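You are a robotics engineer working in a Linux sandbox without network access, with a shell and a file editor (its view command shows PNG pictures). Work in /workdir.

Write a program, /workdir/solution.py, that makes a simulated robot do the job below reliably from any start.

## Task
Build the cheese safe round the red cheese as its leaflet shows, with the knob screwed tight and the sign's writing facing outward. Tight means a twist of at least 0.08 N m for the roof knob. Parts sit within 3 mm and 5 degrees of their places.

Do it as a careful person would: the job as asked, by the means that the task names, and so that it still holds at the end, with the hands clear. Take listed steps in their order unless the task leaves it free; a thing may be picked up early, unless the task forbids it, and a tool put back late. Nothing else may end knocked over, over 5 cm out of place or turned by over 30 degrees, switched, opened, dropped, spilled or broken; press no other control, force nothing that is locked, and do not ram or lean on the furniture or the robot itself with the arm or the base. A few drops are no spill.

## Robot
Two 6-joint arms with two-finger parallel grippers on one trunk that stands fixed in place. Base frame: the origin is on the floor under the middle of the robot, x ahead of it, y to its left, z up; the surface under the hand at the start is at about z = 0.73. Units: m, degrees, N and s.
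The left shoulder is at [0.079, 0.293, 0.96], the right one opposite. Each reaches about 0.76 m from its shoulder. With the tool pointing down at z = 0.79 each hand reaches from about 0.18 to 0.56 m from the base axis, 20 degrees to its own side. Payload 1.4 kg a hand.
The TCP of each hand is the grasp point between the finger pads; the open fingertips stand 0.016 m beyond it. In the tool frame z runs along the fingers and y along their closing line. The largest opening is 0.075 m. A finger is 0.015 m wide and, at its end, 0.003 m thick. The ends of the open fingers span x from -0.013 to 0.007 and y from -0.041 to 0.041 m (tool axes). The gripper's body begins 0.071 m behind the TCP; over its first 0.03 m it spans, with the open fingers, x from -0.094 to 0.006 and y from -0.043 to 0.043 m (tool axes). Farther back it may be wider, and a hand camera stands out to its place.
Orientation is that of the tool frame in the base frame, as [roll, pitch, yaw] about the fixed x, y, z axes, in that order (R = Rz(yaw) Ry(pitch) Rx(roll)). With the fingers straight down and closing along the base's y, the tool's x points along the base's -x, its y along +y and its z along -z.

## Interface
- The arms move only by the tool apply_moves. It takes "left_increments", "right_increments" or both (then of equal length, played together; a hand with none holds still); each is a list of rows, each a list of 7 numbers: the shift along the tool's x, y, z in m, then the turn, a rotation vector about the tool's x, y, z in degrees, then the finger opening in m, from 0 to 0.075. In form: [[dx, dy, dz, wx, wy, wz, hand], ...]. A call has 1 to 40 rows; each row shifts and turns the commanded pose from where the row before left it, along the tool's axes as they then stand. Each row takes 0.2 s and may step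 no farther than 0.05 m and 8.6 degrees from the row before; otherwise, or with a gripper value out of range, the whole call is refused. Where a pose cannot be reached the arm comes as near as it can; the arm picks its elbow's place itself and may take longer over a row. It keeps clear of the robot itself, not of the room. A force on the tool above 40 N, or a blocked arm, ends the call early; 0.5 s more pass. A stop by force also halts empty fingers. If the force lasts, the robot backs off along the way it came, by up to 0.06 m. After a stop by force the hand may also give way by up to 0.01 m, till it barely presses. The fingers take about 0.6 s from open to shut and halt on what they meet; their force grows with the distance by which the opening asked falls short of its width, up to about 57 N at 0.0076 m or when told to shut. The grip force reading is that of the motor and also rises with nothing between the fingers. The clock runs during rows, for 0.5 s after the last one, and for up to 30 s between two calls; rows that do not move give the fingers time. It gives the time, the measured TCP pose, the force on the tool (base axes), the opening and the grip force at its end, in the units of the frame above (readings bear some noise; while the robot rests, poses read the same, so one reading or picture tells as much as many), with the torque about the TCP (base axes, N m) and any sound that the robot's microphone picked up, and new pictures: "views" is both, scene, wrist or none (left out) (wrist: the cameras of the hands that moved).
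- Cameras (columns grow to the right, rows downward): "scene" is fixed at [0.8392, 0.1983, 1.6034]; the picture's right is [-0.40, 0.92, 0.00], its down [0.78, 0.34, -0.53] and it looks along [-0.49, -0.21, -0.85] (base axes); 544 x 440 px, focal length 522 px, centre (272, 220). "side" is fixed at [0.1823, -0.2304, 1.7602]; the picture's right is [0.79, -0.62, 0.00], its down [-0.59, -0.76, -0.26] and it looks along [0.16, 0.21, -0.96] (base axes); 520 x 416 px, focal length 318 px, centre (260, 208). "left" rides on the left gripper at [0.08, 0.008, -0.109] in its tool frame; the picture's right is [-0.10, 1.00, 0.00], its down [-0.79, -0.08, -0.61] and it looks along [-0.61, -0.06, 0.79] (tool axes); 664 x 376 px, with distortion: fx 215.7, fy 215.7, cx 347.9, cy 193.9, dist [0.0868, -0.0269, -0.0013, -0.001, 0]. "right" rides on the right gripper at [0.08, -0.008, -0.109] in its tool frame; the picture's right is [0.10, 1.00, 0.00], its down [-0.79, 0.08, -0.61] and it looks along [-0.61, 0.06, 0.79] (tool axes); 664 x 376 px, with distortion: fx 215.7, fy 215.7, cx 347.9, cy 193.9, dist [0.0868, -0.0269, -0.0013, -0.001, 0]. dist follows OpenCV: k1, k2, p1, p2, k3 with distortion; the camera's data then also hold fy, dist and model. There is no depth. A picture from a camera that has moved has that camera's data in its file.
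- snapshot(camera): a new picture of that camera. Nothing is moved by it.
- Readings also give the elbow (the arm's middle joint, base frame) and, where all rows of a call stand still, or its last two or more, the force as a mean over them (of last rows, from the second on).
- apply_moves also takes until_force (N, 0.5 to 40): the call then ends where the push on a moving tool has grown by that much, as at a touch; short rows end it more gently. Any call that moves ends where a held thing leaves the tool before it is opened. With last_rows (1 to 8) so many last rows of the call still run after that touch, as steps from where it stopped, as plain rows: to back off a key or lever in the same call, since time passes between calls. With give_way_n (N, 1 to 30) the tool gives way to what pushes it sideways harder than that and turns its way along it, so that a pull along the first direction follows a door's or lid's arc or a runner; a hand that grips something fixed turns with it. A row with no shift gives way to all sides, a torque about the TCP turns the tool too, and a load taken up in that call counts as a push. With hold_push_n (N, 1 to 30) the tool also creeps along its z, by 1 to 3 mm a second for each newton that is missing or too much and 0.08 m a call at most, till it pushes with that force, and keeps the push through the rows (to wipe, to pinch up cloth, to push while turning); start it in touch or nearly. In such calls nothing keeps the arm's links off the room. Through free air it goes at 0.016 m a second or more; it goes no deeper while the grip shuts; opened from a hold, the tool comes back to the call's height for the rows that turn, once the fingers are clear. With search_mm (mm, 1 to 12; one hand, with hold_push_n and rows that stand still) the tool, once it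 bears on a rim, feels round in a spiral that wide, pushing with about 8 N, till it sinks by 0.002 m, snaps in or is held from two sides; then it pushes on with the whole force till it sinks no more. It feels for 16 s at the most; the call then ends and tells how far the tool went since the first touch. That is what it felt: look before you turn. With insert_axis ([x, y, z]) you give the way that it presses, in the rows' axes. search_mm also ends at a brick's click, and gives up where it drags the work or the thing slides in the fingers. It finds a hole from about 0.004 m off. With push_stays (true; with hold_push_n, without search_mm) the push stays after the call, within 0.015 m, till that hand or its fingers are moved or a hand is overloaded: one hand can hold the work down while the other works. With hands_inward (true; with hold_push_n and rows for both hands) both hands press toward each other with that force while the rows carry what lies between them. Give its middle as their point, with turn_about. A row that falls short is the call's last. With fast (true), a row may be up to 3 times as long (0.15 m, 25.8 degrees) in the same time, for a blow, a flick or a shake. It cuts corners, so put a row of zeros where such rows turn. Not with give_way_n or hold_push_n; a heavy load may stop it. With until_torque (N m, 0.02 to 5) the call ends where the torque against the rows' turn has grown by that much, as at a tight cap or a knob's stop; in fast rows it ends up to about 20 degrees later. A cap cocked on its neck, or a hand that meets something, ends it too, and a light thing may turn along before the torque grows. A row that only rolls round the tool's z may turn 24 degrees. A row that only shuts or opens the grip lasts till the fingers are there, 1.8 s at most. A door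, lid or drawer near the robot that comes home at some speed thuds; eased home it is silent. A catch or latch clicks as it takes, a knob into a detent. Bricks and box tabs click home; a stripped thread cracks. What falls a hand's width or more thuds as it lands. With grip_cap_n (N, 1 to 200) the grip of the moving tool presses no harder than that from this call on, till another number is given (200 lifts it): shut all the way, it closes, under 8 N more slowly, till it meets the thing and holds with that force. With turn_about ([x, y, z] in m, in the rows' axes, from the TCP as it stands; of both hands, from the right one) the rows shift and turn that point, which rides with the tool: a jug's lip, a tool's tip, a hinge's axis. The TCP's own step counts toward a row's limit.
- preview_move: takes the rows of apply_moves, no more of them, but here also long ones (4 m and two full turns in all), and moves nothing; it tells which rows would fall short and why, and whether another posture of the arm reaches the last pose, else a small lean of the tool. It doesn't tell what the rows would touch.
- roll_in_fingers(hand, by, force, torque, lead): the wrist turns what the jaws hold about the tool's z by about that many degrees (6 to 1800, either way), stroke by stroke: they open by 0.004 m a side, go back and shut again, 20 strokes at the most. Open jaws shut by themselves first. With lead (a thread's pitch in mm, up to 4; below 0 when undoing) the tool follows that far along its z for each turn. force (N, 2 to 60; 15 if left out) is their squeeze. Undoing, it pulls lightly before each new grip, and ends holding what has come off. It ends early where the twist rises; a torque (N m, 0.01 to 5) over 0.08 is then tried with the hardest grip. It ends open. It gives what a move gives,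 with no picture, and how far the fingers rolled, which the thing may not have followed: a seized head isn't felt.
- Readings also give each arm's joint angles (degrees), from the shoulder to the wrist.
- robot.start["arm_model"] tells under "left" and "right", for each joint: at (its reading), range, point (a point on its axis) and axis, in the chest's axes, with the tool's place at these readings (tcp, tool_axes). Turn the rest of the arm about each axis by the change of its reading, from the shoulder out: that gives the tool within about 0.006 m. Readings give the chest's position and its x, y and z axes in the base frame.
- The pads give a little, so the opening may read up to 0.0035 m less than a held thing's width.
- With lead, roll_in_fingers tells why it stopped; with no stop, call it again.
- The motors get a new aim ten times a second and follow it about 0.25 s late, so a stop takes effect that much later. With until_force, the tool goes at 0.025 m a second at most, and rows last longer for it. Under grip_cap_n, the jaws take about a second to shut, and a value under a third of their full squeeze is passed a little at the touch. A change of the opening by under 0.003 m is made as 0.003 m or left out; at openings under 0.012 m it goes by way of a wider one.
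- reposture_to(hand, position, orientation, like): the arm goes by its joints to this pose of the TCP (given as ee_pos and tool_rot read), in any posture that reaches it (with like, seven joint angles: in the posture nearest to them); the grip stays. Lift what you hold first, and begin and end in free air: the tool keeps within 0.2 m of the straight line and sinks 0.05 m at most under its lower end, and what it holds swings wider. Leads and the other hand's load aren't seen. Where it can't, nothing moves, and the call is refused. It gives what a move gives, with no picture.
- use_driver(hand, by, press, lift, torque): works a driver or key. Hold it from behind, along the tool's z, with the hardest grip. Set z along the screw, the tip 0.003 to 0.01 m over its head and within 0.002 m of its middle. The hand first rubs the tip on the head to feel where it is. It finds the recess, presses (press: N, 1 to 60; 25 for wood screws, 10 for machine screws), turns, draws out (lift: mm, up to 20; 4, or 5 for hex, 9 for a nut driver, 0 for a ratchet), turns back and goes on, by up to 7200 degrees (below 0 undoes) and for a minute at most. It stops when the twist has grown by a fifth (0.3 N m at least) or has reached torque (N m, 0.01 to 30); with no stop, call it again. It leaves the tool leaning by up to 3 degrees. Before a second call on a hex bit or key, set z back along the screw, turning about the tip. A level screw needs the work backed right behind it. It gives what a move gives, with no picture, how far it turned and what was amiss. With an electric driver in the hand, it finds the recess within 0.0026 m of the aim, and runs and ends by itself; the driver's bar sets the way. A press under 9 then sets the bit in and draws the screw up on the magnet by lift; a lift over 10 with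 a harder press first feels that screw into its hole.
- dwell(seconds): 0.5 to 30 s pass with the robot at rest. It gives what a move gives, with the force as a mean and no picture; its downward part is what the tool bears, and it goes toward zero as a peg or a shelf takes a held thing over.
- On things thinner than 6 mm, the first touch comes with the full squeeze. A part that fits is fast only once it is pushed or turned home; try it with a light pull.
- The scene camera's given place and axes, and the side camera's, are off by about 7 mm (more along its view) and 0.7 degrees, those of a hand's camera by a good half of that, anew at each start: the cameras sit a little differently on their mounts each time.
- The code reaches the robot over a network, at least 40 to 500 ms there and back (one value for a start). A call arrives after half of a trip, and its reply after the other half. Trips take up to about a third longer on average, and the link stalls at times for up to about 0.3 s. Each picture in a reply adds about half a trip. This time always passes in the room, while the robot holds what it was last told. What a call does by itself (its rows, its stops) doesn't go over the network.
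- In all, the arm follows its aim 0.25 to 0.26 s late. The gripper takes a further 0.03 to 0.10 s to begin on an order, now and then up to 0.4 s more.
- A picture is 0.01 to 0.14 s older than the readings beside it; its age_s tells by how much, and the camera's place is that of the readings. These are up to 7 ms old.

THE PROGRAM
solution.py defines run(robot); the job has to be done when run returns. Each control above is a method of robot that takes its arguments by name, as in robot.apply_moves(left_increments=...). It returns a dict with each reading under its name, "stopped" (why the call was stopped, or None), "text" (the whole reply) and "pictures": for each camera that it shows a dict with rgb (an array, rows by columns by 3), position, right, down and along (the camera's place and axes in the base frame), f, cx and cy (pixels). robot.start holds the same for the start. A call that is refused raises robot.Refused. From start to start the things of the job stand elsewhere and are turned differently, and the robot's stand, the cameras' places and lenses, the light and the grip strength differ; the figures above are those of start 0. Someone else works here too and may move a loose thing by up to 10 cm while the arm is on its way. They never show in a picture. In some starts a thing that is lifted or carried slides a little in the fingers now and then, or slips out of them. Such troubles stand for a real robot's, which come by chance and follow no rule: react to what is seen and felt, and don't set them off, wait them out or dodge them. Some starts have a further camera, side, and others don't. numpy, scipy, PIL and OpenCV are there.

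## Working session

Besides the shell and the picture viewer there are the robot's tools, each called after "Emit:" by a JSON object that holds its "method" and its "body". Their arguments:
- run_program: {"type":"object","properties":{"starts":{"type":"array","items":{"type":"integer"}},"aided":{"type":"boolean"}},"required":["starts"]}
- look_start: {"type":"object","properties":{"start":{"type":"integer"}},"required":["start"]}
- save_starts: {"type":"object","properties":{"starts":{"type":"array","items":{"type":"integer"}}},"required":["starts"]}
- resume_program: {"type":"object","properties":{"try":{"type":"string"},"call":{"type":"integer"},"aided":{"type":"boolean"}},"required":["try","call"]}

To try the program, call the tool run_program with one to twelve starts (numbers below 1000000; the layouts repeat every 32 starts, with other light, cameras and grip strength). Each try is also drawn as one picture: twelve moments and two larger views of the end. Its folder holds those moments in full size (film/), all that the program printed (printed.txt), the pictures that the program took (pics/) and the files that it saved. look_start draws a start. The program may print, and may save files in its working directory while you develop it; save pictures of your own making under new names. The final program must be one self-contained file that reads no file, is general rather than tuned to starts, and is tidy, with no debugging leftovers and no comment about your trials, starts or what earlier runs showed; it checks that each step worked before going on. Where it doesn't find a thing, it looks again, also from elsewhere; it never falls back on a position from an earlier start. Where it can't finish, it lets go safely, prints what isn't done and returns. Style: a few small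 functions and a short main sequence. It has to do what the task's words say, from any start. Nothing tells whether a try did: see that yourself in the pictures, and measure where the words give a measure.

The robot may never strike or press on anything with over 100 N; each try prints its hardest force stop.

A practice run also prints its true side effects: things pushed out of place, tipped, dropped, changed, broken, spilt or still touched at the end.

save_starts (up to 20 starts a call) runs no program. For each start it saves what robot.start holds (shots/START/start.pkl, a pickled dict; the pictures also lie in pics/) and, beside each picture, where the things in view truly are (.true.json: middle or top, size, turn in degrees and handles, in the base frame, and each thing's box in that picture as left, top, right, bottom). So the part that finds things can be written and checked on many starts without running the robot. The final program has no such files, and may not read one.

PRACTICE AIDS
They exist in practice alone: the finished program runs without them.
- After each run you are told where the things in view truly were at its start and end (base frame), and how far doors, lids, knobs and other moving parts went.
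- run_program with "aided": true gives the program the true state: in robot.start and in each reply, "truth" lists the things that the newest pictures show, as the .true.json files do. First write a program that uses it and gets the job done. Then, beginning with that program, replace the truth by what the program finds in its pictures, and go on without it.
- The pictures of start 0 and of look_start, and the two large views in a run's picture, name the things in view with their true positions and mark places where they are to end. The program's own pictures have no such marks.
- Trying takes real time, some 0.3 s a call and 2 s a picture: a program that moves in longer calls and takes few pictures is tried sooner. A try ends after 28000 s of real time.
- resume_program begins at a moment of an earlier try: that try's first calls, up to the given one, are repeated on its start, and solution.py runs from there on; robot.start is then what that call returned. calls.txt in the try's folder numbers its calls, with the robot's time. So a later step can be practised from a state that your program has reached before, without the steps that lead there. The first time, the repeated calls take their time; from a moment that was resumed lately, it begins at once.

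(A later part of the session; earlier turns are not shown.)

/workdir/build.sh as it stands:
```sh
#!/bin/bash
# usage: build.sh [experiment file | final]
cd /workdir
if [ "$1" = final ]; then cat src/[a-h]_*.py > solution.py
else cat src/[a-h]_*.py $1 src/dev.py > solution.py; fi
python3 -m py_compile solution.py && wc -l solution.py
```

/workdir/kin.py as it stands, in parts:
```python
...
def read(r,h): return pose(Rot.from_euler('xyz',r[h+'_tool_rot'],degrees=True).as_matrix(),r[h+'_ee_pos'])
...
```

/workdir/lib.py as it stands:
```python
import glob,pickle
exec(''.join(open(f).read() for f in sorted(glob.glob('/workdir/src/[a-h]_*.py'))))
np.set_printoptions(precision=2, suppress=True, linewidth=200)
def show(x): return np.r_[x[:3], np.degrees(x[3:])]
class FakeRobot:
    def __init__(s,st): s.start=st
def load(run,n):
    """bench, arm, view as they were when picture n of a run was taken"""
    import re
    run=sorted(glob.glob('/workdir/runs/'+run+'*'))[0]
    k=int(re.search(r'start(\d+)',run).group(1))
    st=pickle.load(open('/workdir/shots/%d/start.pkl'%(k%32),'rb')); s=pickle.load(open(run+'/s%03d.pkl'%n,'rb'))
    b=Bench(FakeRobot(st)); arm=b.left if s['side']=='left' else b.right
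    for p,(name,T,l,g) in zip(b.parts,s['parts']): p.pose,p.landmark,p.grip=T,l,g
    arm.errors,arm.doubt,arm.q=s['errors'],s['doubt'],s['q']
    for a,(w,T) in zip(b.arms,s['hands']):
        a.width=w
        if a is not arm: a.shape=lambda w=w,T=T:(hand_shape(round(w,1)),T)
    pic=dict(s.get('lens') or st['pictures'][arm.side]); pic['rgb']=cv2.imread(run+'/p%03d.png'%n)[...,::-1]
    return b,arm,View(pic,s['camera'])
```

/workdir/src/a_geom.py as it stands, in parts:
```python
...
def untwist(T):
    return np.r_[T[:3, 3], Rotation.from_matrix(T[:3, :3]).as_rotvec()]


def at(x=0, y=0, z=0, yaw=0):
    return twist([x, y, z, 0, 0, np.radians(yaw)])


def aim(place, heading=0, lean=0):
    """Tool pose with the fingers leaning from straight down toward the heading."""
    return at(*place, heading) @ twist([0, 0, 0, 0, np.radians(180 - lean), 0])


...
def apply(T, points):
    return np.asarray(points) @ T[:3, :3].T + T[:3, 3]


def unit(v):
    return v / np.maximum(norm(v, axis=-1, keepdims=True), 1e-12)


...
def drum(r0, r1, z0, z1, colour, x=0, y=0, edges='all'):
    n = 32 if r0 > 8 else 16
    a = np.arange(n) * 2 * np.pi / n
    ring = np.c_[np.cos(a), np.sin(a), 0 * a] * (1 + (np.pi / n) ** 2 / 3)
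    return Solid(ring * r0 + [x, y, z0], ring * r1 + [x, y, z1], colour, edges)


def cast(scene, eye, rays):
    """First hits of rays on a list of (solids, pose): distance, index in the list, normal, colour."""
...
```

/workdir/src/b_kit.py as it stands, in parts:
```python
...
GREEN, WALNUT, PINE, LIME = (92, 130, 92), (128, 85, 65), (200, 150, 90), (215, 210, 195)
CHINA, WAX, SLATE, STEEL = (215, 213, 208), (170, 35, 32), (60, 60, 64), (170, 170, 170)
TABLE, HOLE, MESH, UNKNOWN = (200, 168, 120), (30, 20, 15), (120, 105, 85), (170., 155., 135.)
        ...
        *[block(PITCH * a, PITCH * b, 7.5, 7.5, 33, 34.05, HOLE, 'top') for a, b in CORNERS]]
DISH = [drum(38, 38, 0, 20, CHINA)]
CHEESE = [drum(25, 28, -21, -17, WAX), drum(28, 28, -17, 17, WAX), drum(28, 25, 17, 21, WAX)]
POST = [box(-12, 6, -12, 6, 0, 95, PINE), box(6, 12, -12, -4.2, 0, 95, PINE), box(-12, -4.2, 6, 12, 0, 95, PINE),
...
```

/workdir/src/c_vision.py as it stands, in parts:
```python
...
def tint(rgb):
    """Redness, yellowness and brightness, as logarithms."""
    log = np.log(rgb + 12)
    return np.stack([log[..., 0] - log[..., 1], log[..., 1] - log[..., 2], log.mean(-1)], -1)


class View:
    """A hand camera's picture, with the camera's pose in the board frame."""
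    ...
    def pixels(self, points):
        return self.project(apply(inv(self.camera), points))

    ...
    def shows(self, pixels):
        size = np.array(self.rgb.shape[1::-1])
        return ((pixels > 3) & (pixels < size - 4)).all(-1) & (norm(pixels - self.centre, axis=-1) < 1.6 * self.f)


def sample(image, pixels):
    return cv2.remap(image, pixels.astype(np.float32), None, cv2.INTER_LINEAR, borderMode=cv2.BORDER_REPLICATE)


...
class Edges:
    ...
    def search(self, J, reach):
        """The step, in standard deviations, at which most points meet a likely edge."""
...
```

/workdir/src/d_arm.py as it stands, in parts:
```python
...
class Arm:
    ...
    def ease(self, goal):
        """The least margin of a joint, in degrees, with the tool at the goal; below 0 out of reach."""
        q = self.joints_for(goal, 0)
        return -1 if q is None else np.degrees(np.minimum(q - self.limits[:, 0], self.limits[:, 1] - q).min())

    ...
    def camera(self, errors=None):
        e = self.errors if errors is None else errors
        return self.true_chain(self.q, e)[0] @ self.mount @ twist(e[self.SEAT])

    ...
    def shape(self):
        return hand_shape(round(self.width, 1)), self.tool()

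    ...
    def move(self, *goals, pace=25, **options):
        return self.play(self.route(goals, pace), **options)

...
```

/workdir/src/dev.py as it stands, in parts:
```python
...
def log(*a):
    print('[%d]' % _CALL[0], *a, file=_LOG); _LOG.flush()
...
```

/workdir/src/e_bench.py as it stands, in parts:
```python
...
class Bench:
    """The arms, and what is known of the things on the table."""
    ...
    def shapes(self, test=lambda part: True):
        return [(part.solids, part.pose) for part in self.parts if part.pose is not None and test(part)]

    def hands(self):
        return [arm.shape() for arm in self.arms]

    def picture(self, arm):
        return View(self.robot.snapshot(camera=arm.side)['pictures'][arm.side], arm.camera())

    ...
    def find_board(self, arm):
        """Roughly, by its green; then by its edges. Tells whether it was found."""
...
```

```bash
cd /workdir && cat > e6.py <<'EOF'
def probe(b):
    import re
    L, R = b.arms
    for a in b.arms: a.board = at(0, 0, 730)
    R.move(aim((300, -400, 230), 0, 15))
    for heading, lean, z in ((0, 65, 50), (0, 55, 50), (0, 45, 50), (0, 30, 35), (-40, 30, 35), (-90, 30, 35), (0, 55, 110), (0, 10, 35)):
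        out = []
        for y in (-100, -50, 0, 50, 100, 150, 200):
            goals = [aim((x, y, z + 730), heading, lean) for x in range(420, 150, -10)]
            rows, c = [], L.command
            for T in [aim((400, 150, 930), heading / 2, lean)] + goals:
                st = untwist(inv(c) @ T); c = T
                rows.append([*(st[:3] / 1000).tolist(), *np.degrees(st[3:]).tolist(), .07])
            t = b.robot._r.preview_move(left_increments=rows)['text']
            m = re.search(r'short: row (\d+)', t)
            why = re.search(r'\(row \d+: ([^;(]*)', t)
            mine = next((x for x in range(420, 150, -10) if L.ease(aim((x, y, z), heading, lean)) < 0), None)
            out.append((y, 420 - 10 * (int(m.group(1)) - 2) if m else None, why and why.group(1)[-14:], mine))
        log('hop first x', heading, lean, z, out)
OPT = dict(steps=[('probe', probe)])
EOF
./build.sh e6.py
```

```text
1157 solution.py
```

Emit:
{"method": "run_program", "body": {"starts": [24], "aided": true}}

```text
start 24: the program ran to its end; ended at 35 s after 57 calls; force stops 0; side effects: none; picture: runs/020_start24/film.png
truly, at the start (base frame, m): corner post middle [0.505, 0.185, 0.802], turned -90.0 degrees; corner post middle [0.505, 0.127, 0.802], turned 0.0 degrees; corner post middle [0.505, 0.069, 0.802], turned -90.0 degrees; corner post middle [0.505, 0.011, 0.802], turned -180.0 degrees; fly screen middle [0.265, 0.13, 0.79], turned -90.0 degrees; fly screen middle [0.311, 0.13, 0.79], turned -90.0 degrees; fly screen middle [0.357, 0.13, 0.79], turned -90.0 degrees; fly screen middle [0.403, 0.13, 0.79], turned -90.0 degrees; cheese dish middle [0.29, -0.275, 0.75], turned -90.0 degrees; waxed cheese truckle middle [0.317, -0.48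, 0.751], turned -168.0 degrees; cheese safe roof middle [0.465, -0.34, 0.763], turned -90.0 degrees; slate sign middle [0.26, -0.005, 0.765], turned -90.0 degrees; roof knob middle [0.228, -0.117, 0.755], turned 102.0 degrees; cheese safe base middle [0.425, -0.122, 0.754], turned -90.0 degrees; green work board middle [0.39, -0.11, 0.745], turned -90.0 degrees; red napkin middle [0.615, 0.398, 0.747], its own corners [[0.594, 0.502, 0.731], [0.522, 0.385, 0.735], [0.606, 0.254, 0.756], [0.717, 0.454, 0.731]], 35% lying open
truly, at the end (base frame, m): corner post middle [0.505, 0.185, 0.802], turned -90.0 degrees; corner post middle [0.505, 0.127, 0.802], turned 0.0 degrees; corner post middle [0.505, 0.069, 0.802], turned -90.0 degrees; corner post middle [0.505, 0.011, 0.802], turned -180.0 degrees; fly screen middle [0.265, 0.13, 0.79], turned -90.0 degrees; fly screen middle [0.311, 0.13, 0.79], turned -90.0 degrees; fly screen middle [0.357, 0.13, 0.79], turned -90.0 degrees; fly screen middle [0.403, 0.13, 0.79], turned -90.0 degrees; cheese dish middle [0.29, -0.275, 0.75], turned -90.0 degrees; waxed cheese truckle middle [0.317, -0.48, 0.751], turned -168.0 degrees; cheese safe roof middle [0.465, -0.34, 0.763], turned -90.0 degrees; slate sign middle [0.26, -0.005, 0.765], turned -90.0 degrees; roof knob middle [0.228, -0.117, 0.755], turned 102.0 degrees; cheese safe base middle [0.425, -0.122, 0.754], turned -90.0 degrees; green work board middle [0.39, -0.11, 0.745], turned -90.0 degrees; red napkin middle [0.615, 0.398, 0.747], its own corners [[0.594, 0.502, 0.731], [0.522, 0.385, 0.735], [0.606, 0.254, 0.756], [0.717, 0.454, 0.731]], 35% lying open
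```

```bash
cd /workdir && grep "hop" runs/020*/dev.log | sed "s/'//g" | cut -c1-330
```

```text
[1] hop first x 0 65 50 [(-100, 290, "e robots body", None), (-50, 290, "e robots body", None), (0, 290, "e robots body", None), (50, 290, "e robots body", None), (100, 290, "e robots body", None), (150, 290, "e robots body", None), (200, 320,  4 at its end , 350)]
[1] hop first x 0 55 50 [(-100, 300, "e robots body", None), (-50, 300, "e robots body", None), (0, 300, "e robots body", None), (50, 300, "e robots body", None), (100, 300, "e robots body", None), (150, 300, "e robots body", None), (200, 300, "e robots body", 290)]
[1] hop first x 0 45 50 [(-100, 320, "e robots body", None), (-50, 320, "e robots body", None), (0, 320, "e robots body", None), (50, 320, "e robots body", None), (100, 320, "e robots body", None), (150, 320, "e robots body", None), (200, 320, "e robots body", 240)]
[1] hop first x 0 30 35 [(-100, 310, "e robots body", None), (-50, 310, "e robots body", None), (0, 310, "e robots body", None), (50, 310, "e robots body", None), (100, 310, "e robots body", None), (150, 310, "e robots body", None), (200, 310, "e robots body", None)]
[1] hop first x -40 30 35 [(-100, 270, "e robots body", None), (-50, 270, "e robots body", None), (0, 270, "e robots body", None), (50, 270, "e robots body", None), (100, 270, "e robots body", None), (150, 270, "e robots body", None), (200, 270, "e robots body", 200)]
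[1] hop first x -90 30 35 [(-100, 220, "e robots body", None), (-50, 220, "e robots body", None), (0, 220, "e robots body", None), (50, 220, "e robots body", None), (100, 220, "e robots body", None), (150, 220, "e robots body", None), (200, 220, "e robots body", None)]
[1] hop first x 0 55 110 [(-100, 320, "e robots body", None), (-50, 320, "e robots body", None), (0, 320, "e robots body", None), (50, 320, "e robots body", None), (100, 320, "e robots body", None), (150, 320, "e robots body", None), (200, 320, "e robots body", None)]
[1] hop first x 0 10 35 [(-100, 420, m this posture, 420), (-50, 270, "e robots body", None), (0, 270, "e robots body", None), (50, 270, "e robots body", None), (100, 270, "e robots body", None), (150, 270, "e robots body", None), (200, 270, "e robots body", None)]
```

```bash
cd /workdir && cat > e7.py <<'EOF'
def probe(b):
    import re
    L, R = b.arms
    for a in b.arms: a.board = at(0, 0, 730)
    R.move(aim((300, -400, 230), 0, 15))
    L.move(aim((400, 100, 200), -20, 30))
    rng = np.random.default_rng(1); out = []
    while len(out) < 330:
        heading, lean, z, y = rng.uniform(-120, 50), rng.uniform(-10, 75), rng.uniform(15, 260) if len(out) % 2 else rng.uniform(15, 110), rng.uniform(-50, 200)
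        if len(out) % 3 == 0: heading = rng.uniform(-6, 6); lean = rng.uniform(30, 75); z = rng.uniform(35, 110)
        xs = np.arange(345, 170, -5)
        if L.ease(aim((345, y, z), heading, lean)) < 2 or L.ease(aim((280, y, z), heading, lean)) < 2: continue
        goals = [aim((x, y, z + 730), heading, lean) for x in xs]
        rows, c = [], L.command
        for T in [aim((380, y, z + 730 + 20), heading, lean)] + goals:
            st = untwist(inv(c) @ T); c = T
            rows.append([*(st[:3] / 1000).tolist(), *np.degrees(st[3:]).tolist(), .07])
        t = b.robot._r.preview_move(left_increments=rows)['text']
        out.append((heading, lean, z, y, t))
    _pickle.dump(out, open('body.pkl', 'wb'))
OPT = dict(steps=[('probe', probe)])
EOF
./build.sh e7.py; python3 - <<'EOF'
import pickle,numpy as np
s=pickle.load(open('/workdir/shots/0/start.pkl','rb'))
print(s['arm_model']['left']['range']);print(np.round(s['arm_model']['left']['point'],3))
EOF
```

```text
1158 solution.py
[[-148.0, 173.0], [-88.0, 118.0], [0.0, 0.0], [2.0, 175.0], [-88.0, 88.0], [2.0, 178.0], [-118.0, 118.0]]
[[ 0.06   0.3   -0.041]
 [ 0.079  0.293  0.   ]
 [ 0.079  0.293  0.   ]
 [ 0.155  0.267  0.252]
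 [ 0.393  0.184  0.244]
 [ 0.43   0.172  0.17 ]
 [ 0.393  0.184  0.135]]
```

Emit:
{"method": "run_program", "body": {"starts": [24], "aided": true}}

```text
start 24: the program ran to its end; ended at 157 s after 332 calls; force stops 0; side effects: none; picture: runs/021_start24/film.png
truly, at the start (base frame, m): corner post middle [0.505, 0.185, 0.802], turned -90.0 degrees; corner post middle [0.505, 0.127, 0.802], turned 0.0 degrees; corner post middle [0.505, 0.069, 0.802], turned -90.0 degrees; corner post middle [0.505, 0.011, 0.802], turned -180.0 degrees; fly screen middle [0.265, 0.13, 0.79], turned -90.0 degrees; fly screen middle [0.311, 0.13, 0.79], turned -90.0 degrees; fly screen middle [0.357, 0.13, 0.79], turned -90.0 degrees; fly screen middle [0.403, 0.13, 0.79], turned -90.0 degrees; cheese dish middle [0.29, -0.275, 0.75], turned -90.0 degrees; waxed cheese truckle middle [0.317, -0.48, 0.751], turned -168.0 degrees; cheese safe roof middle [0.465, -0.34, 0.763], turned -90.0 degrees; slate sign middle [0.26, -0.005, 0.765], turned -90.0 degrees; roof knob middle [0.228, -0.117, 0.755], turned 102.0 degrees; cheese safe base middle [0.425, -0.122, 0.754], turned -90.0 degrees; green work board middle [0.39, -0.11, 0.745], turned -90.0 degrees; red napkin middle [0.615, 0.398, 0.747], its own corners [[0.594, 0.502, 0.731], [0.522, 0.385, 0.735], [0.606, 0.254, 0.756], [0.717, 0.454, 0.731]], 35% lying open
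truly, at the end (base frame, m): corner post middle [0.505, 0.185, 0.802], turned -90.0 degrees; corner post middle [0.505, 0.127, 0.802], turned 0.0 degrees; corner post middle [0.505, 0.069, 0.802], turned -90.0 degrees; corner post middle [0.505, 0.011, 0.802], turned -180.0 degrees; fly screen middle [0.265, 0.13, 0.79], turned -90.0 degrees; fly screen middle [0.311, 0.13, 0.79], turned -90.0 degrees; fly screen middle [0.357, 0.13, 0.79], turned -90.0 degrees; fly screen middle [0.403, 0.13, 0.79], turned -90.0 degrees; cheese dish middle [0.29, -0.275, 0.75], turned -90.0 degrees; waxed cheese truckle middle [0.317, -0.48, 0.751], turned -168.0 degrees; cheese safe roof middle [0.465, -0.34, 0.763], turned -90.0 degrees; slate sign middle [0.26, -0.005, 0.765], turned -90.0 degrees; roof knob middle [0.228, -0.117, 0.755], turned 102.0 degrees; green work board middle [0.39, -0.11, 0.745], turned -90.0 degrees; cheese safe base middle [0.425, -0.122, 0.754], turned -90.0 degrees; cheese safe leaflet middle [0.709, -0.074, 0.863], turned -102.0 degrees
```

```bash
cd /workdir && cat > body.py <<'EOF'
import re
from lib import *
from scipy.optimize import least_squares
D=[]
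for h,l,z,y,t in pickle.load(open(glob.glob('runs/021*/body.pkl')[0],'rb')):
    m=re.search(r'short: row (\d+)',t); why=re.search(r'\(row \d+: ([^;(]*)',t)
    if m and why and 'body' in why.group(1) and int(m.group(1))>2:
        D.append((h,l,z,y,345-5*(int(m.group(1))-2)+2.5))
D=np.array(D); print(len(D))
R=np.array([aim((0,0,0),h,l)[:3,:3] for h,l,*_ in D])
def thr(p,n):
    z0,z1=p[:2]; best=np.full(len(D),-1e3)
    for k in range(n):
        c=p[3+4*k:6+4*k]; r=abs(p[6+4*k])
        w=R@c; zz=w[:,2]+D[:,2]
        dz=np.maximum(0,np.maximum(z0-zz,zz-z1))
        best=np.maximum(best,np.where(dz<r,p[2]+np.sqrt(np.maximum(r*r-dz*dz,0))-w[:,0],p[2]-w[:,0]-20*(dz-r)))
    return best
if __name__=='__main__':
    s=D[abs(D[:,0])<6.1]; s=s[np.lexsort((s[:,2],s[:,1]//5))]
    for l in range(30,75,5): print(l,[(int(r[2]),int(r[4])) for r in s if l<=r[1]<l+5])
    rng=np.random.default_rng(0)
    for n in (2,3,4):
        best=None
        for rep in range(60):
            init=[[80,8,-115,35],[-44,0,-186,50],[-44,0,-100,55],[-44,0,-240,50]][:n]
            p=np.r_[70,130,140,np.ravel(init)]+rng.normal(0,15,3+4*n)
            o=least_squares(lambda p:np.r_[thr(p,n)-D[:,4],.01*(p[2]-140)],p,loss='soft_l1',f_scale=2,max_nfev=80)
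            if best is None or o.cost<best.cost: best=o
        e=thr(best.x,n)-D[:,4]; print(n,best.x.round(),np.percentile(abs(e),[50,80,90,97,100]))
    for r,k in zip(D,e):
        if abs(k)>10: print(r,k.round())
EOF
OMP_NUM_THREADS=1 python3 body.py
```

```text
276
30 [(38, 312), (38, 312), (40, 312), (41, 312), (58, 312), (63, 312), (71, 312), (83, 307), (86, 302), (89, 197), (94, 192), (95, 192)]
35 [(30, 317), (36, 317), (38, 317), (40, 317), (41, 317), (50, 317), (55, 317), (57, 317), (64, 317), (66, 317), (70, 317), (77, 317), (90, 312), (107, 247), (109, 182)]
40 [(43, 317), (47, 317), (51, 317), (56, 317), (71, 317), (75, 317), (93, 317), (98, 317), (99, 322), (103, 317), (106, 317), (107, 317), (109, 312)]
45 [(35, 317), (37, 317), (44, 322), (61, 322), (71, 317), (73, 322), (81, 322), (84, 322), (90, 322), (92, 322), (95, 322), (97, 322), (102, 322), (104, 322), (106, 322), (108, 322)]
50 [(41, 317), (44, 317), (60, 322), (63, 322), (71, 322), (74, 322), (76, 322), (78, 322), (80, 322), (86, 322), (91, 322), (93, 322), (95, 322), (99, 322), (106, 322), (109, 322), (109, 322)]
55 [(32, 292), (37, 297), (49, 302), (74, 322), (75, 322), (82, 322), (96, 322), (96, 322), (104, 322), (105, 322)]
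60 [(28, 322), (44, 292), (48, 297), (56, 297), (61, 302), (61, 302), (62, 302), (67, 317), (78, 322), (89, 322), (99, 322), (100, 322)]
65 [(35, 332), (41, 332), (43, 332), (49, 307), (68, 302), (69, 302), (69, 302), (74, 302), (80, 307), (80, 307), (82, 307), (84, 317), (86, 317), (95, 317)]
70 [(50, 337), (52, 337), (76, 302), (86, 302), (99, 317), (102, 317), (108, 317)]
2 [ 140.   71.  -32.   96.   -4. -151.  186.  -34.    1.  -69.  269.] [  4.6   11.25  23.02  50.28 115.11]
3 [ 150.   54.  -37.   93.   -3. -144.  202.   20.   42. -272.  126.  -27.   -4.  -54.  270.] [  3.82   9.38  17.82  47.12 113.01]
4 [  68.  175.  112.  103.  -18. -181.    8.  -20.   10. -174.   42.  -26.   -7.  -25.  110.  -63.   21. -235.   26.] [  5.23  12.73  20.54  29.46 119.64]
[-27.99  13.54  30.26 192.48 272.5 ] -25.0
[ 24.95  40.4   78.72 159.97 312.5 ] -23.0
[ 25.39  63.21  98.27  67.98 312.5 ] -12.0
[ 30.54  46.13  75.16 142.13 307.5 ] -23.0
[  0.52  38.83 109.71  35.45 182.5 ] 46.0
[  9.73  49.32  27.22  44.06 297.5 ] 21.0
[-43.77  21.25  25.42   0.81 262.5 ] -14.0
[-34.94  -3.45 134.67   3.21 192.5 ] 11.0
[-97.44  33.02  89.58  23.75 217.5 ] 13.0
[-55.23  22.43 138.43 -45.82 192.5 ] 28.0
[-116.63   -3.04   35.56   53.66  262.5 ] -22.0
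[  3.91  32.78  41.97 -44.63 312.5 ] -10.0
[  1.4   31.44  95.56 107.94 192.5 ] 21.0
[ 16.93  12.71  41.9  156.12 267.5 ] -66.0
[ -3.87  58.21  49.76 157.81 302.5 ] -13.0
[-51.81  19.84 107.54  -7.45 207.5 ] 11.0
[-111.59   47.92   56.79   54.1   217.5 ] 11.0
[-82.44   4.16 101.98 -10.69 212.5 ] 14.0
[  8.73  16.56 103.49  88.43 182.5 ] 21.0
[ 14.03  32.66  36.46 -26.41 312.5 ] -18.0
[ 34.4   54.16  58.42 155.61 302.5 ] -22.0
[-98.14  34.62  66.55  74.15 217.5 ] 13.0
[  3.34  31.13  89.8   39.92 197.5 ] 15.0
[-24.38  67.   226.09 180.42 247.5 ] -50.0
[ 17.19   9.94  95.71 127.93 187.5 ] 12.0
[ 28.1   63.81 127.9  122.09 307.5 ] -13.0
[ -5.15  37.03 107.96 181.07 247.5 ] -30.0
[ -8.64  -9.53  63.59 131.58 177.5 ] 16.0
[ -9.85  12.57  62.21  41.88 192.5 ] 11.0
[ 26.16  16.01  18.7  142.05 287.5 ] -42.0
[ -8.04  -0.23  45.94 193.88 177.5 ] 20.0
[-50.81   2.6   16.04 109.8  227.5 ] -18.0
[ 29.76  18.39 128.46  70.19 187.5 ] 17.0
[  8.77  -6.04 105.33   2.02 177.5 ] 15.0
[-56.82  63.44  43.75  30.7  247.5 ] -13.0
[-80.13  50.81 135.29 118.67 202.5 ] 27.0
[ 39.95   9.84  53.31  18.79 212.5 ] -11.0
[-117.38   15.73   86.43   -9.63  222.5 ] 14.0
[-16.34  11.91  26.39 -41.52 282.5 ] -32.0
[  1.87  31.84  71.11 149.74 312.5 ] -11.0
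[  7.54   1.2   50.32  57.77 177.5 ] 19.0
[-21.44  57.2  249.28 181.38 252.5 ] -120.0
[-85.97  12.42  99.   182.83 212.5 ] 16.0
[-93.59  27.51 117.86 157.07 207.5 ] 23.0
[ 30.78  46.54  52.03 139.17 307.5 ] -23.0
[-55.99  31.13  79.09 148.19 242.5 ] -10.0
[-32.85  38.73 163.55 169.01 232.5 ] -13.0
[ 48.92  49.53  20.46 177.39 252.5 ] -13.0
[-45.91   5.24  24.06 142.15 232.5 ] -23.0
[  7.77   7.2   37.54 -15.49 182.5 ] 16.0
[-11.57  17.36  36.66  -0.11 292.5 ] -22.0
[-115.15   63.63   46.33   80.28  207.5 ] 16.0
[ 22.88  29.81  54.91 168.34 302.5 ] -25.0
[ 30.01  48.05  71.58 198.58 307.5 ] -20.0
[-10.87  23.11  89.67 -41.06 192.5 ] 17.0
[ 31.71  27.91 119.62 -12.08 197.5 ] 11.0
[-35.79  46.2  158.4  134.46 202.5 ] 22.0
[ 27.11  62.99  98.09  -0.97 312.5 ] -16.0
[ -9.89  51.2   21.38  99.83 287.5 ] -15.0
[-117.93   66.49   23.23   28.65  207.5 ] 14.0
[ 42.29  24.11  93.25  51.29 217.5 ] -10.0
[ 19.94  37.44  40.36 192.01 312.5 ] -19.0
[  1.58  -2.87  20.35 -42.4  242.5 ] -50.0
[ -4.48  30.23  94.72  79.8  192.5 ] 21.0
[-119.18   21.88   41.04  120.68  247.5 ] -12.0
[  1.21  31.9   38.93 -44.1  312.5 ] -10.0
[-110.89    6.77   21.19   64.23  252.5 ] -17.0
[-65.84  37.68  35.77 179.22 237.5 ] -11.0
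[  1.12  17.43  36.04 188.56 297.5 ] -27.0
[-69.42  60.14  70.09  32.7  242.5 ] -10.0
[-118.41   58.93   49.03   64.51  212.5 ] 12.0
[-92.66  23.92 125.87 100.58 202.5 ] 28.0
[-89.84  31.57 107.58  18.99 212.5 ] 17.0
[-19.62   3.85  28.02   4.17 252.5 ] -51.0
```

```bash
cd /workdir && cat > body2.py <<'EOF'
from body import *
def dist(p,n,X):
    z0,z1,xb=p[:3]; out=[]
    for k in range(n):
        w=R@p[3+4*k:6+4*k]; zz=w[:,2]+D[:,2]; xx=w[:,0]+X
        dz=np.maximum(z0-zz,zz-z1); dx=xx-xb
        out.append(np.where((dz>0)&(dx>0),np.hypot(dz,dx),np.maximum(dz,dx))-p[6+4*k])
    return np.min(out,0)
def res(p,n):
    return np.r_[dist(p,n,D[:,4]),np.concatenate([np.minimum(dist(p,n,D[:,4]+s),0) for s in (10,30,60)]),.05*(p[2]-160)]
rng=np.random.default_rng(0)
for n in (2,3,4,5):
    best=None
    for rep in range(40):
        init=[[80,8,-115,28],[-44,0,-186,45],[-44,0,-80,50],[0,0,-20,30],[-44,0,-240,50]][:n]
        p=np.r_[80,115,160,np.ravel(init)]+rng.normal(0,12,3+4*n)
        o=least_squares(res,p,args=(n,),loss='soft_l1',f_scale=2,max_nfev=60)
        if best is None or o.cost<best.cost: best=o
    e=dist(best.x,n,D[:,4]); print(n,best.x.round(),np.percentile(e,[0,3,10,50,90,97,100]))
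for r,k in zip(D,e):
    if abs(k)>8: print(r.round(),k.round())
EOF
OMP_NUM_THREADS=1 python3 body2.py
```

```text
276
2 [  62.  116.  142.   87.    5. -120.   33.  -31.  -11.  -43.   76.] [-17.1  -10.71  -6.23   0.18   7.59  32.57  91.58]
3 [  65.  120.  145.   88.    4. -121.   29. -106.   12. -164.  107.  -32.  -10.  -44.   75.] [-18.59 -10.37  -5.48   0.01   5.69  11.22  91.86]
4 [  65.  117.  141.   90.    4. -121.   32.  -33.  -10. -180.   42.  -70.   25.  -55.  106.   -9.  -42.  -41.   45.] [-16.79  -5.6   -4.1    0.12   4.49   8.74  90.78]
5 [  66.  119.  144.   89.    4. -121.   30.   14.   -7. -174.   -3.  -71.   25.  -55.  103.  -10.  -41.  -42.   43.  -58.   -9. -178.   60.] [-17.24  -5.68  -3.79   0.01   3.92   8.77  91.63]
[-35.  -3. 135.   3. 192.] 24.0
[-55.  22. 138. -46. 192.] 20.0
[-24.  67. 226. 180. 248.] 43.0
[ 30.  18. 128.  70. 188.] 9.0
[-80.  51. 135. 119. 202.] 10.0
[-117.   16.   86.  -10.  222.] -17.0
[-21.  57. 249. 181. 252.] 92.0
[-33.  39. 164. 169. 232.] 54.0
[ 49.  50.  20. 177. 252.] -10.0
[-115.   64.   46.   80.  208.] -8.0
[-36.  46. 158. 134. 202.] 30.0
[-93.  24. 126. 101. 202.] 10.0
```

```bash
cd /workdir && cat > t11.py <<'EOF'
from lib import *
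import json
def start_case(k):
    st=pickle.load(open('shots/%d/start.pkl'%k,'rb'))
    class R:
        start=st
        def snapshot(s,camera): return st
    b=Bench(R()); tr={}
    for f in glob.glob('shots/%d/pics/*.true.json'%k):
        for t in json.load(open(f))['things']: tr[t['name']]=t
    o=np.array(tr['green work board']['centre'])*[1000,1000,0]+[45,-12,730]
    T={n:(np.array(tr[m]['centre'])*1000-o,tr[m]) for n,m in {'knob':'roof knob','dish':'cheese dish','cheese':'waxed cheese truckle'}.items() if m in tr}
    ok=[b.find_board(a) for a in b.arms]
    views=[b.picture(a) for a in b.arms]
    return b,views,T,ok
if __name__=='__main__':
    import sys
    out={}
    for k in map(int,sys.argv[1:]):
        b,views,T,ok=start_case(k); b.robot=b.left.robot=b.right.robot=None
        pickle.dump((b.left.__dict__,b.right.__dict__,[v.__dict__ for v in views],T,ok),open('shots/%d/cal.pkl'%k,'wb'))
        print(k,ok,{n:(c.round().tolist(),t['tilt']) for n,(c,t) in T.items()})
EOF
OMP_NUM_THREADS=1 python3 t11.py $(seq 0 31); python3 -c "
import json;d=json.load(open('/workdir/shots/31/pics/000_right.true.json'));print([t for t in d['things'] if t['name'] in('roof knob','cheese dish','waxed cheese truckle')])"
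```

```text
0 [True, True] {'knob': ([-200.0, 0.0, 25.0], 0), 'dish': ([-145.0, -153.0, 20.0], 0), 'cheese': ([-144.0, -358.0, 21.0], 0)}
1 [True, True] {'knob': ([-126.0, 165.0, 25.0], 0), 'dish': ([-143.0, -175.0, 20.0], 0), 'cheese': ([-166.0, -279.0, 31.0], 0)}
2 [True, True] {'knob': ([-217.0, 151.0, 15.0], 0), 'dish': ([-159.0, -162.0, 20.0], 0), 'cheese': ([-179.0, -340.0, 26.0], 15)}
3 [True, True] {'knob': ([-205.0, 56.0, 25.0], 0), 'dish': ([-145.0, -153.0, 20.0], 0), 'cheese': ([-141.0, -311.0, 31.0], 0)}
4 [True, True] {'knob': ([-169.0, 49.0, 25.0], 0), 'dish': ([-145.0, -153.0, 20.0], 0), 'cheese': ([-129.0, -344.0, 25.0], 13)}
5 [True, True] {'knob': ([-177.0, -46.0, 25.0], 0), 'dish': ([-134.0, -142.0, 20.0], 0), 'cheese': ([-170.0, -348.0, 21.0], 0)}
6 [True, True] {'knob': ([-160.0, 26.0, 25.0], 0), 'dish': ([-145.0, -153.0, 20.0], 0), 'cheese': ([-103.0, -307.0, 31.0], 0)}
7 [True, True] {'knob': ([-206.0, -76.0, 25.0], 0), 'dish': ([-145.0, -153.0, 20.0], 0), 'cheese': ([-169.0, -300.0, 31.0], 0)}
8 [True, True] {'knob': ([-222.0, 297.0, 15.0], 0), 'dish': ([-158.0, -71.0, 20.0], 0), 'cheese': ([-184.0, -343.0, 26.0], 14)}
9 [True, True] {'knob': ([-116.0, 165.0, 25.0], 0), 'dish': ([-158.0, -96.0, 20.0], 0), 'cheese': ([-148.0, -339.0, 26.0], 15)}
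10 [True, True] {'knob': ([-170.0, 32.0, 25.0], 0), 'dish': ([-118.0, -152.0, 20.0], 0), 'cheese': ([-153.0, -311.0, 31.0], 0)}
11 [True, True] {'knob': ([-138.0, 164.0, 25.0], 0), 'dish': ([-157.0, -166.0, 20.0], 0), 'cheese': ([-124.0, -350.0, 21.0], 0)}
12 [True, True] {'knob': ([-219.0, -103.0, 15.0], 0), 'dish': ([-145.0, -153.0, 20.0], 0), 'cheese': ([-183.0, -332.0, 27.0], 20)}
13 [True, True] {'knob': ([-222.0, 139.0, 15.0], 0), 'dish': ([-145.0, -153.0, 20.0], 0), 'cheese': ([-201.0, -333.0, 27.0], 19)}
14 [True, True] {'knob': ([-221.0, 34.0, 15.0], 0), 'dish': ([-131.0, -157.0, 20.0], 0), 'cheese': ([-138.0, -343.0, 26.0], 14)}
15 [True, True] {'knob': ([-198.0, 56.0, 25.0], 0), 'dish': ([-145.0, -153.0, 20.0], 0), 'cheese': ([-181.0, -288.0, 31.0], 0)}
16 [True, True] {'knob': ([-221.0, 84.0, 15.0], 0), 'dish': ([-145.0, -153.0, 20.0], 0), 'cheese': ([-85.0, -348.0, 21.0], 0)}
17 [True, True] {'knob': ([-203.0, -43.0, 25.0], 0), 'dish': ([-124.0, -170.0, 20.0], 0), 'cheese': ([-155.0, -351.0, 21.0], 0)}
18 [True, True] {'knob': ([-169.0, -66.0, 25.0], 0), 'dish': ([-145.0, -153.0, 20.0], 0), 'cheese': ([-101.0, -249.0, 31.0], 0)}
19 [False, True] {'knob': ([-219.0, 202.0, 15.0], 0), 'dish': ([-116.0, -162.0, 20.0], 0), 'cheese': ([-126.0, -283.0, 31.0], 0)}
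20 [True, True] {'knob': ([-179.0, -41.0, 25.0], 0), 'dish': ([-145.0, -153.0, 20.0], 0), 'cheese': ([-179.0, -279.0, 31.0], 0)}
21 [True, True] {'knob': ([-167.0, -52.0, 25.0], 0), 'dish': ([-145.0, -153.0, 20.0], 0), 'cheese': ([-134.0, -359.0, 21.0], 0)}
22 [True, True] {'knob': ([-206.0, 53.0, 25.0], 0), 'dish': ([-159.0, -173.0, 20.0], 0), 'cheese': ([-103.0, -350.0, 21.0], 0)}
23 [True, True] {'knob': ([-175.0, 20.0, 25.0], 0), 'dish': ([-159.0, -98.0, 20.0], 0), 'cheese': ([-208.0, -330.0, 28.0], 24)}
24 [True, True] {'knob': ([-207.0, 5.0, 25.0], 0), 'dish': ([-145.0, -153.0, 20.0], 0), 'cheese': ([-118.0, -358.0, 21.0], 0)}
25 [True, True] {'knob': ([-192.0, -41.0, 25.0], 0), 'dish': ([-145.0, -153.0, 20.0], 0), 'cheese': ([-127.0, -242.0, 31.0], 0)}
26 [True, True] {'knob': ([7.0, 165.0, 25.0], 0), 'dish': ([-132.0, -169.0, 20.0], 0), 'cheese': ([-112.0, -295.0, 31.0], 0)}
27 [True, True] {'knob': ([-162.0, -52.0, 25.0], 0), 'dish': ([-145.0, -153.0, 20.0], 0), 'cheese': ([-175.0, -328.0, 28.0], 25)}
28 [True, True] {'knob': ([-189.0, -70.0, 25.0], 0), 'dish': ([-145.0, -153.0, 20.0], 0), 'cheese': ([-129.0, -347.0, 21.0], 0)}
29 [True, True] {'knob': ([-181.0, 49.0, 25.0], 0), 'dish': ([-145.0, -153.0, 20.0], 0), 'cheese': ([-116.0, -337.0, 26.0], 16)}
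30 [True, True] {'knob': ([-175.0, 50.0, 25.0], 0), 'dish': ([-145.0, -153.0, 20.0], 0), 'cheese': ([-174.0, -351.0, 21.0], 0)}
31 [True, True] {'knob': ([-223.0, -59.0, 14.0], 69), 'dish': ([-143.0, -163.0, 20.0], 0), 'cheese': ([-174.0, -274.0, 31.0], 0)}
[{'name': 'cheese dish', 'centre': [0.392, -0.235, 0.75], 'size': [0.076, 0.076, 0.02], 'yaw': -102.0, 'tilt': 0, 'foot_top_z': [0.74, 0.76], 'box': [244, 121, 298, 170]}, {'name': 'waxed cheese truckle', 'centre': [0.361, -0.346, 0.761], 'size': [0.056, 0.056, 0.042], 'yaw': 154.0, 'tilt': 0, 'foot_top_z': [0.74, 0.782], 'box': [150, 96, 212, 146]}, {'name': 'roof knob', 'centre': [0.312, -0.131, 0.744], 'size': [0.032, 0.032, 0.03], 'yaw': -75.0, 'tilt': 69, 'foot_top_z': [0.719, 0.769], 'box': [330, 84, 354, 113]}]
```

```bash
cd /workdir && cat > t12.py <<'EOF'
from lib import *
def cal(k):
    st=pickle.load(open('shots/%d/start.pkl'%k,'rb')); b=Bench(FakeRobot(st))
    l,r,vs,T,ok=pickle.load(open('shots/%d/cal.pkl'%k,'rb')); b.left.__dict__.update(l); b.right.__dict__.update(r)
    views=[]
    for v in vs: w=View.__new__(View); w.__dict__.update(v); views.append(w)
    return b,views,T
if __name__=='__main__':
    rows=[]
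    for name in ('knob','dish','cheese'):
        row=[]
        for k in (2,8,12,13,14,16,19,31,23,27,26,0):
            b,views,T=cal(k); c=T[name][0]
            v=max(views,key=lambda v:-abs(apply(inv(v.camera),c)[0])); u=v.pixels(c).round().astype(int); r=28 if name=='knob' else 45
            im=np.pad(v.rgb,((200,200),(200,200),(0,0)))[u[1]+200-r:u[1]+200+r,u[0]+200-r:u[0]+200+r]
            im=cv2.resize(im,(168,168),interpolation=cv2.INTER_CUBIC)[...,::-1].clip(0,255).astype(np.uint8).copy(); cv2.putText(im,str(k),(2,12),0,.4,(0,255,255)); row.append(im)
        rows+=[np.hstack(row[:6]),np.hstack(row[6:])]
    cv2.imwrite('v/a.png',np.vstack(rows))
EOF
python3 t12.py
```

```text
(no output)
```

View /workdir/v/a.png

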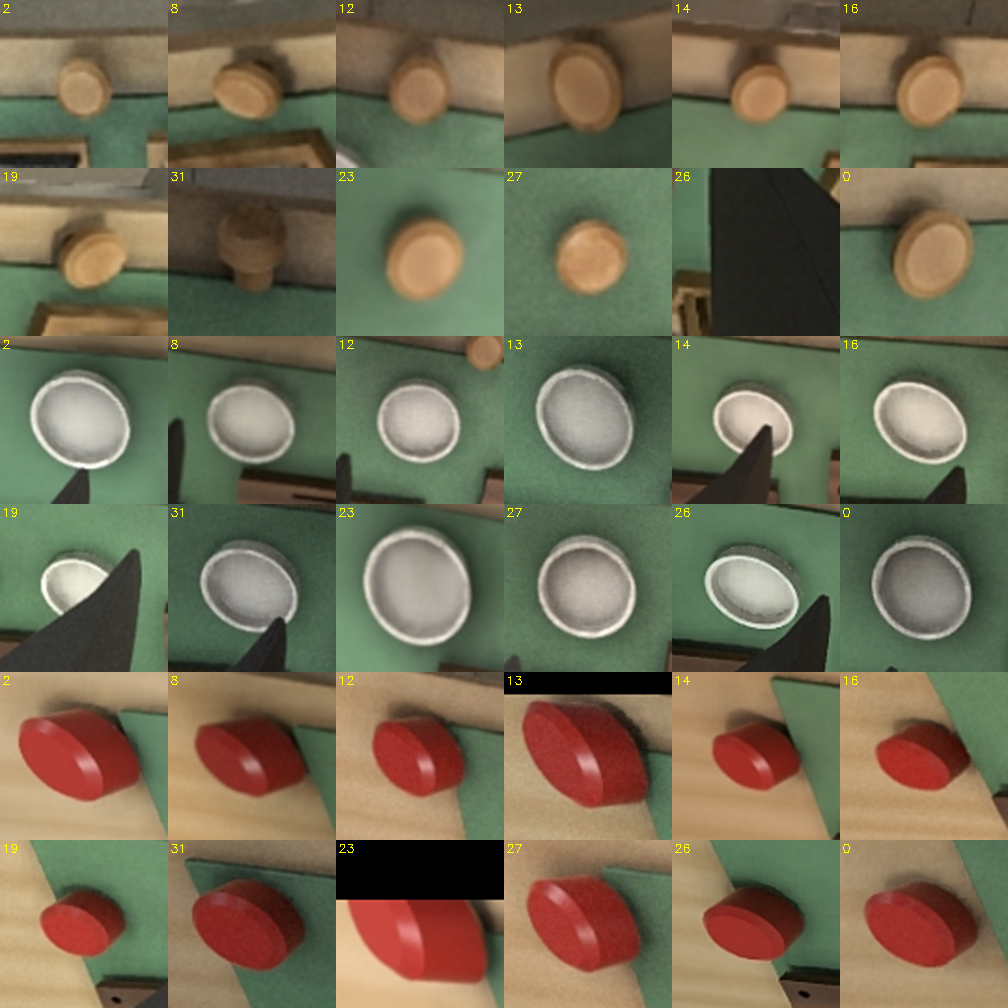

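```bash
cd /workdir && cat > t13.py <<'EOF'
from t12 import *
import sys
# colour statistics of the loose things relative to the board's green
out={n:[] for n in ('knob','dish','cheese','table')}
for k in range(32):
    b,views,T=cal(k)
    for v in views:
        eye=v.camera[:3,3]
        spots=np.mgrid[-235:140:6,-440:440:6,10:11][...,0].transpose(1,2,0).astype(float)
        px=v.pixels(spots); col=tint(sample(v.rgb,px)); exp=cast(b.shapes()+b.hands(),eye,unit(spots.reshape(-1,3)-eye))[3].reshape(spots.shape)
        g=(exp==GREEN).all(-1)&v.shows(px); t=(exp==TABLE).all(-1)&v.shows(px)
        ref=np.median(col[g],0); out['table'].append(np.median(col[t],0)-ref)
        for n,(c,tt) in T.items():
            p=c+np.mgrid[-6:7:3,-6:7:3,0:1][...,0].transpose(1,2,0)*(1 if n=='knob' else 2.5)+[0,0,8]
            if v.shows(v.pixels(p)).all() and (cast(b.hands(),eye,unit(p.reshape(-1,3)-eye))[1]<0).all():
                out[n].append(np.median(tint(sample(v.rgb,v.pixels(p))).reshape(-1,3),0)-ref)
print('green',tint(np.array(GREEN,float)))
for n,c in (('knob',PINE),('dish',CHINA),('cheese',WAX),('table',TABLE)):
    a=np.array(out[n]); print(n,len(a),'model',tint(np.array(c,float))-tint(np.array(GREEN,float)),'median',np.median(a,0),'sd',a.std(0),'min',a.min(0),'max',a.max(0))
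EOF
OMP_NUM_THREADS=1 python3 t13.py
```

```text
green [-0.31  0.31  4.75]
knob 60 model [0.58 0.15 0.27] median [0.48 0.12 0.21] sd [0.07 0.07 0.13] min [ 0.03 -0.17 -0.15] max [0.53 0.2  0.69]
dish 46 model [ 0.32 -0.29  0.66] median [ 0.26 -0.18  0.51] sd [0.01 0.01 0.1 ] min [ 0.24 -0.19  0.25] max [ 0.27 -0.15  0.64]
cheese 36 model [ 1.67 -0.25 -0.47] median [ 1.26 -0.12 -0.3 ] sd [0.05 0.01 0.05] min [ 1.14 -0.15 -0.4 ] max [ 1.39 -0.09 -0.19]
table 64 model [ 0.48 -0.    0.4 ] median [0.38 0.01 0.37] sd [0.04 0.01 0.05] min [ 0.08 -0.02  0.27] max [0.39 0.04 0.48]
```

```bash
cd /workdir && python3 - <<'EOF'
import re
p='src/b_kit.py'; s=open(p).read()
s=s.replace("DISH = [drum(38, 38, 0, 20, CHINA)]","DISH = [drum(38, 38, 0, 20, CHINA), drum(34.5, 34.5, 19, 20.05, (160, 158, 154), edges='top')]")
s=s.replace("CHEESE = [drum(25, 28, -21, -17, WAX), drum(28, 28, -17, 17, WAX), drum(28, 25, 17, 21, WAX)]","CHEESE = [drum(28, 28, 4, 38, WAX), drum(25, 28, 0, 4, WAX), drum(28, 25, 38, 42, WAX)]")
open(p,'w').write(s)
EOF
cat > t14.py <<'EOF'
from t12 import *
import sys,time
def patches(self, view, part):
    spots = np.mgrid[-260:140:3, -480:480:3, 25:26][..., 0].transpose(1, 2, 0).astype(float)
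    pixels, eye, own = view.pixels(spots), view.camera[:3, 3], tint(part.solids[0].colour)
    scene = self.hands() + self.shapes(lambda p: p is not part)
    _, which, _, known = [a.reshape(*spots.shape[:2], -1) for a in cast(scene, eye, unit(spots.reshape(-1, 3) - eye))]
    seen = view.shows(pixels) & ~np.isin(which[..., 0], (0, 1))
    colour = tint(sample(view.rgb, pixels))
    miss = colour - np.median(colour[seen & (known == GREEN).all(-1)], 0) - .8 * (own - tint(np.array(GREEN)))
    like = np.exp(-.5 * ((miss / [.06 + .1 * own[0], .06, .35]) ** 2).sum(-1)) * seen * (norm((tint(known) - own)[..., :2], axis=-1) > .1)
    size = max(s.radius for s in part.solids) / 6
    blobs = cv2.GaussianBlur(like, (0, 0), size) - cv2.GaussianBlur(like, (0, 0), 3 * size)
    for _ in range(3):
        k = np.unravel_index(blobs.argmax(), blobs.shape)
        yield spots[k], blobs[k]
        blobs[norm(spots - spots[k], axis=-1) < 12 * size] = 0
if __name__=='__main__':
  for k in range(32):
    b,views,T=cal(k); line_=''
    for n in ('dish','cheese','knob'):
        part=getattr(b,n); c=T[n][0]; line_+=' | '+n
        for v in views:
            P=list(patches(b,v,part)); good=[(i,s,norm((p-c)[:2])) for i,(p,s) in enumerate(P) if norm((p-c)[:2])<25]; bad=max([s for p,s in P if norm((p-c)[:2])>=25])
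            line_+=' %s/%.2f'%('%.2f(%2.0f)'%good[0][1:] if good else '   --   ',bad)
    print('%2d'%k,line_)
EOF
OMP_NUM_THREADS=1 python3 t14.py
```

```text
 0  | dish 0.25(10)/0.14 0.33(10)/0.30 | cheese    --   /0.00 0.26( 8)/0.03 | knob 0.54( 7)/0.17 0.32( 4)/0.18
 1  | dish 0.37( 1)/0.13 0.38( 2)/0.16 | cheese    --   /0.22 0.25(14)/0.01 | knob 0.47( 5)/0.18 0.35( 7)/0.19
 2  | dish 0.34( 3)/0.09 0.39( 1)/0.07 | cheese 0.13(14)/0.00 0.24(21)/0.02 | knob 0.38( 4)/0.21 0.48( 4)/0.17
 3  | dish 0.37( 4)/0.03 0.42( 3)/0.15 | cheese    --   /0.08 0.23(16)/0.01 | knob 0.54( 8)/0.16 0.52( 4)/0.17
 4  | dish 0.31( 6)/0.02 0.44( 1)/0.06 | cheese    --   /0.00 0.21(19)/0.01 | knob 0.53(13)/0.17 0.59( 7)/0.17
 5  | dish 0.45( 3)/0.13 0.43( 7)/0.18 | cheese    --   /0.00 0.15( 4)/0.01 | knob 0.27(13)/0.19 0.42( 4)/0.29
 6  | dish 0.20(10)/0.03 0.29(10)/0.10 | cheese    --   /0.08 0.24(14)/0.03 | knob 0.55( 8)/0.14 0.52( 6)/0.15
 7  | dish 0.43( 1)/0.05 0.26(13)/0.04 | cheese    --   /0.22 0.23(14)/0.01 | knob 0.43(10)/0.19 0.29( 6)/0.25
 8  | dish 0.32( 2)/0.01 0.43( 2)/0.03 | cheese    --   /0.00 0.15(22)/0.00 | knob 0.53( 2)/0.23 0.39( 3)/0.28
 9  | dish 0.19(19)/0.02 0.44( 0)/0.18 | cheese    --   /0.00 0.21(20)/0.01 | knob    --   /0.11 0.52( 7)/0.15
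10  | dish 0.39( 5)/0.17 0.46( 2)/0.21 | cheese    --   /0.27 0.29(12)/0.04 | knob 0.56( 6)/0.18 0.56( 5)/0.17
11  | dish 0.40( 4)/0.15 0.32(10)/0.06 | cheese 0.23(20)/0.00 0.21( 7)/0.00 | knob 0.44( 7)/0.13 0.54( 8)/0.14
12  | dish 0.36( 4)/0.08 0.42( 1)/0.04 | cheese    --   /0.00 0.20(16)/0.01 | knob 0.38( 2)/0.16 0.29( 2)/0.18
13  | dish 0.34( 3)/0.06 0.36( 1)/0.18 | cheese 0.12( 9)/0.00 0.19(18)/0.01 | knob 0.43( 2)/0.17 0.47( 1)/0.17
14  | dish 0.32(11)/0.15 0.38( 9)/0.10 | cheese    --   /0.00 0.17(18)/0.00 | knob 0.43( 4)/0.16 0.36( 1)/0.19
15  | dish    --   /0.02 0.27( 4)/0.08 | cheese    --   /0.00 0.29(10)/0.02 | knob 0.51(17)/0.09 0.57( 7)/0.15
16  | dish 0.40( 1)/0.00 0.41( 1)/0.04 | cheese    --   /0.04 0.21( 8)/0.00 | knob 0.48( 0)/0.08 0.36( 0)/0.17
17  | dish 0.36( 8)/0.14 0.38(11)/0.16 | cheese    --   /0.00 0.20( 8)/0.00 | knob 0.52(19)/0.10 0.33( 3)/0.13
18  | dish 0.22( 2)/0.15 0.27( 4)/0.19 | cheese    --   /0.26 0.27(15)/0.01 | knob 0.43( 6)/0.14 0.41( 4)/0.15
19  | dish    --   /0.00 0.34(13)/0.07 | cheese    --   /0.00 0.26(19)/0.00 | knob    --   /0.01 0.54( 2)/0.15
20  | dish    --   /0.09 0.46( 1)/0.08 | cheese    --   /0.00 0.26(15)/0.01 | knob 0.55(20)/0.10 0.55( 6)/0.12
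21  | dish 0.31( 9)/0.02 0.43( 1)/0.09 | cheese    --   /0.00 0.11( 4)/0.02 | knob 0.39(11)/0.18 0.41( 9)/0.18
22  | dish 0.33( 3)/0.09 0.35( 4)/0.12 | cheese 0.14(17)/0.00 0.23( 9)/0.01 | knob 0.56( 6)/0.16 0.46( 4)/0.16
23  | dish 0.13(22)/0.29 0.31( 6)/0.30 | cheese    --   /0.00 0.12(20)/0.02 | knob 0.58(18)/0.12 0.43( 5)/0.14
24  | dish    --   /0.23 0.28( 8)/0.18 | cheese    --   /0.00 0.20( 5)/0.03 | knob    --   /0.10 0.45( 4)/0.13
25  | dish 0.37( 1)/0.09 0.34( 8)/0.09 | cheese    --   /0.27 0.26(17)/0.00 | knob 0.42(10)/0.17 0.57( 4)/0.18
26  | dish 0.39( 2)/0.24 0.43( 2)/0.22 | cheese    --   /0.05 0.23(24)/0.00 | knob    --   /0.11    --   /0.18
27  | dish 0.23( 6)/0.08 0.39( 8)/0.16 | cheese    --   /0.00 0.18(15)/0.03 | knob 0.55(18)/0.16 0.53( 4)/0.20
28  | dish    --   /0.06 0.32( 6)/0.04 | cheese    --   /0.00 0.08(13)/0.01 | knob    --   /0.19    --   /0.21
29  | dish    --   /0.05 0.37( 1)/0.05 | cheese    --   /0.00 0.15(22)/0.01 | knob 0.54(17)/0.10 0.44( 3)/0.11
30  | dish 0.31( 6)/0.10 0.41( 4)/0.06 | cheese    --   /0.00 0.21(10)/0.00 | knob 0.49(16)/0.14 0.48( 6)/0.20
31  | dish 0.39( 1)/0.10 0.40( 1)/0.07 | cheese    --   /0.22 0.25(15)/0.01 | knob 0.21( 2)/0.18 0.29( 1)/0.17
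```

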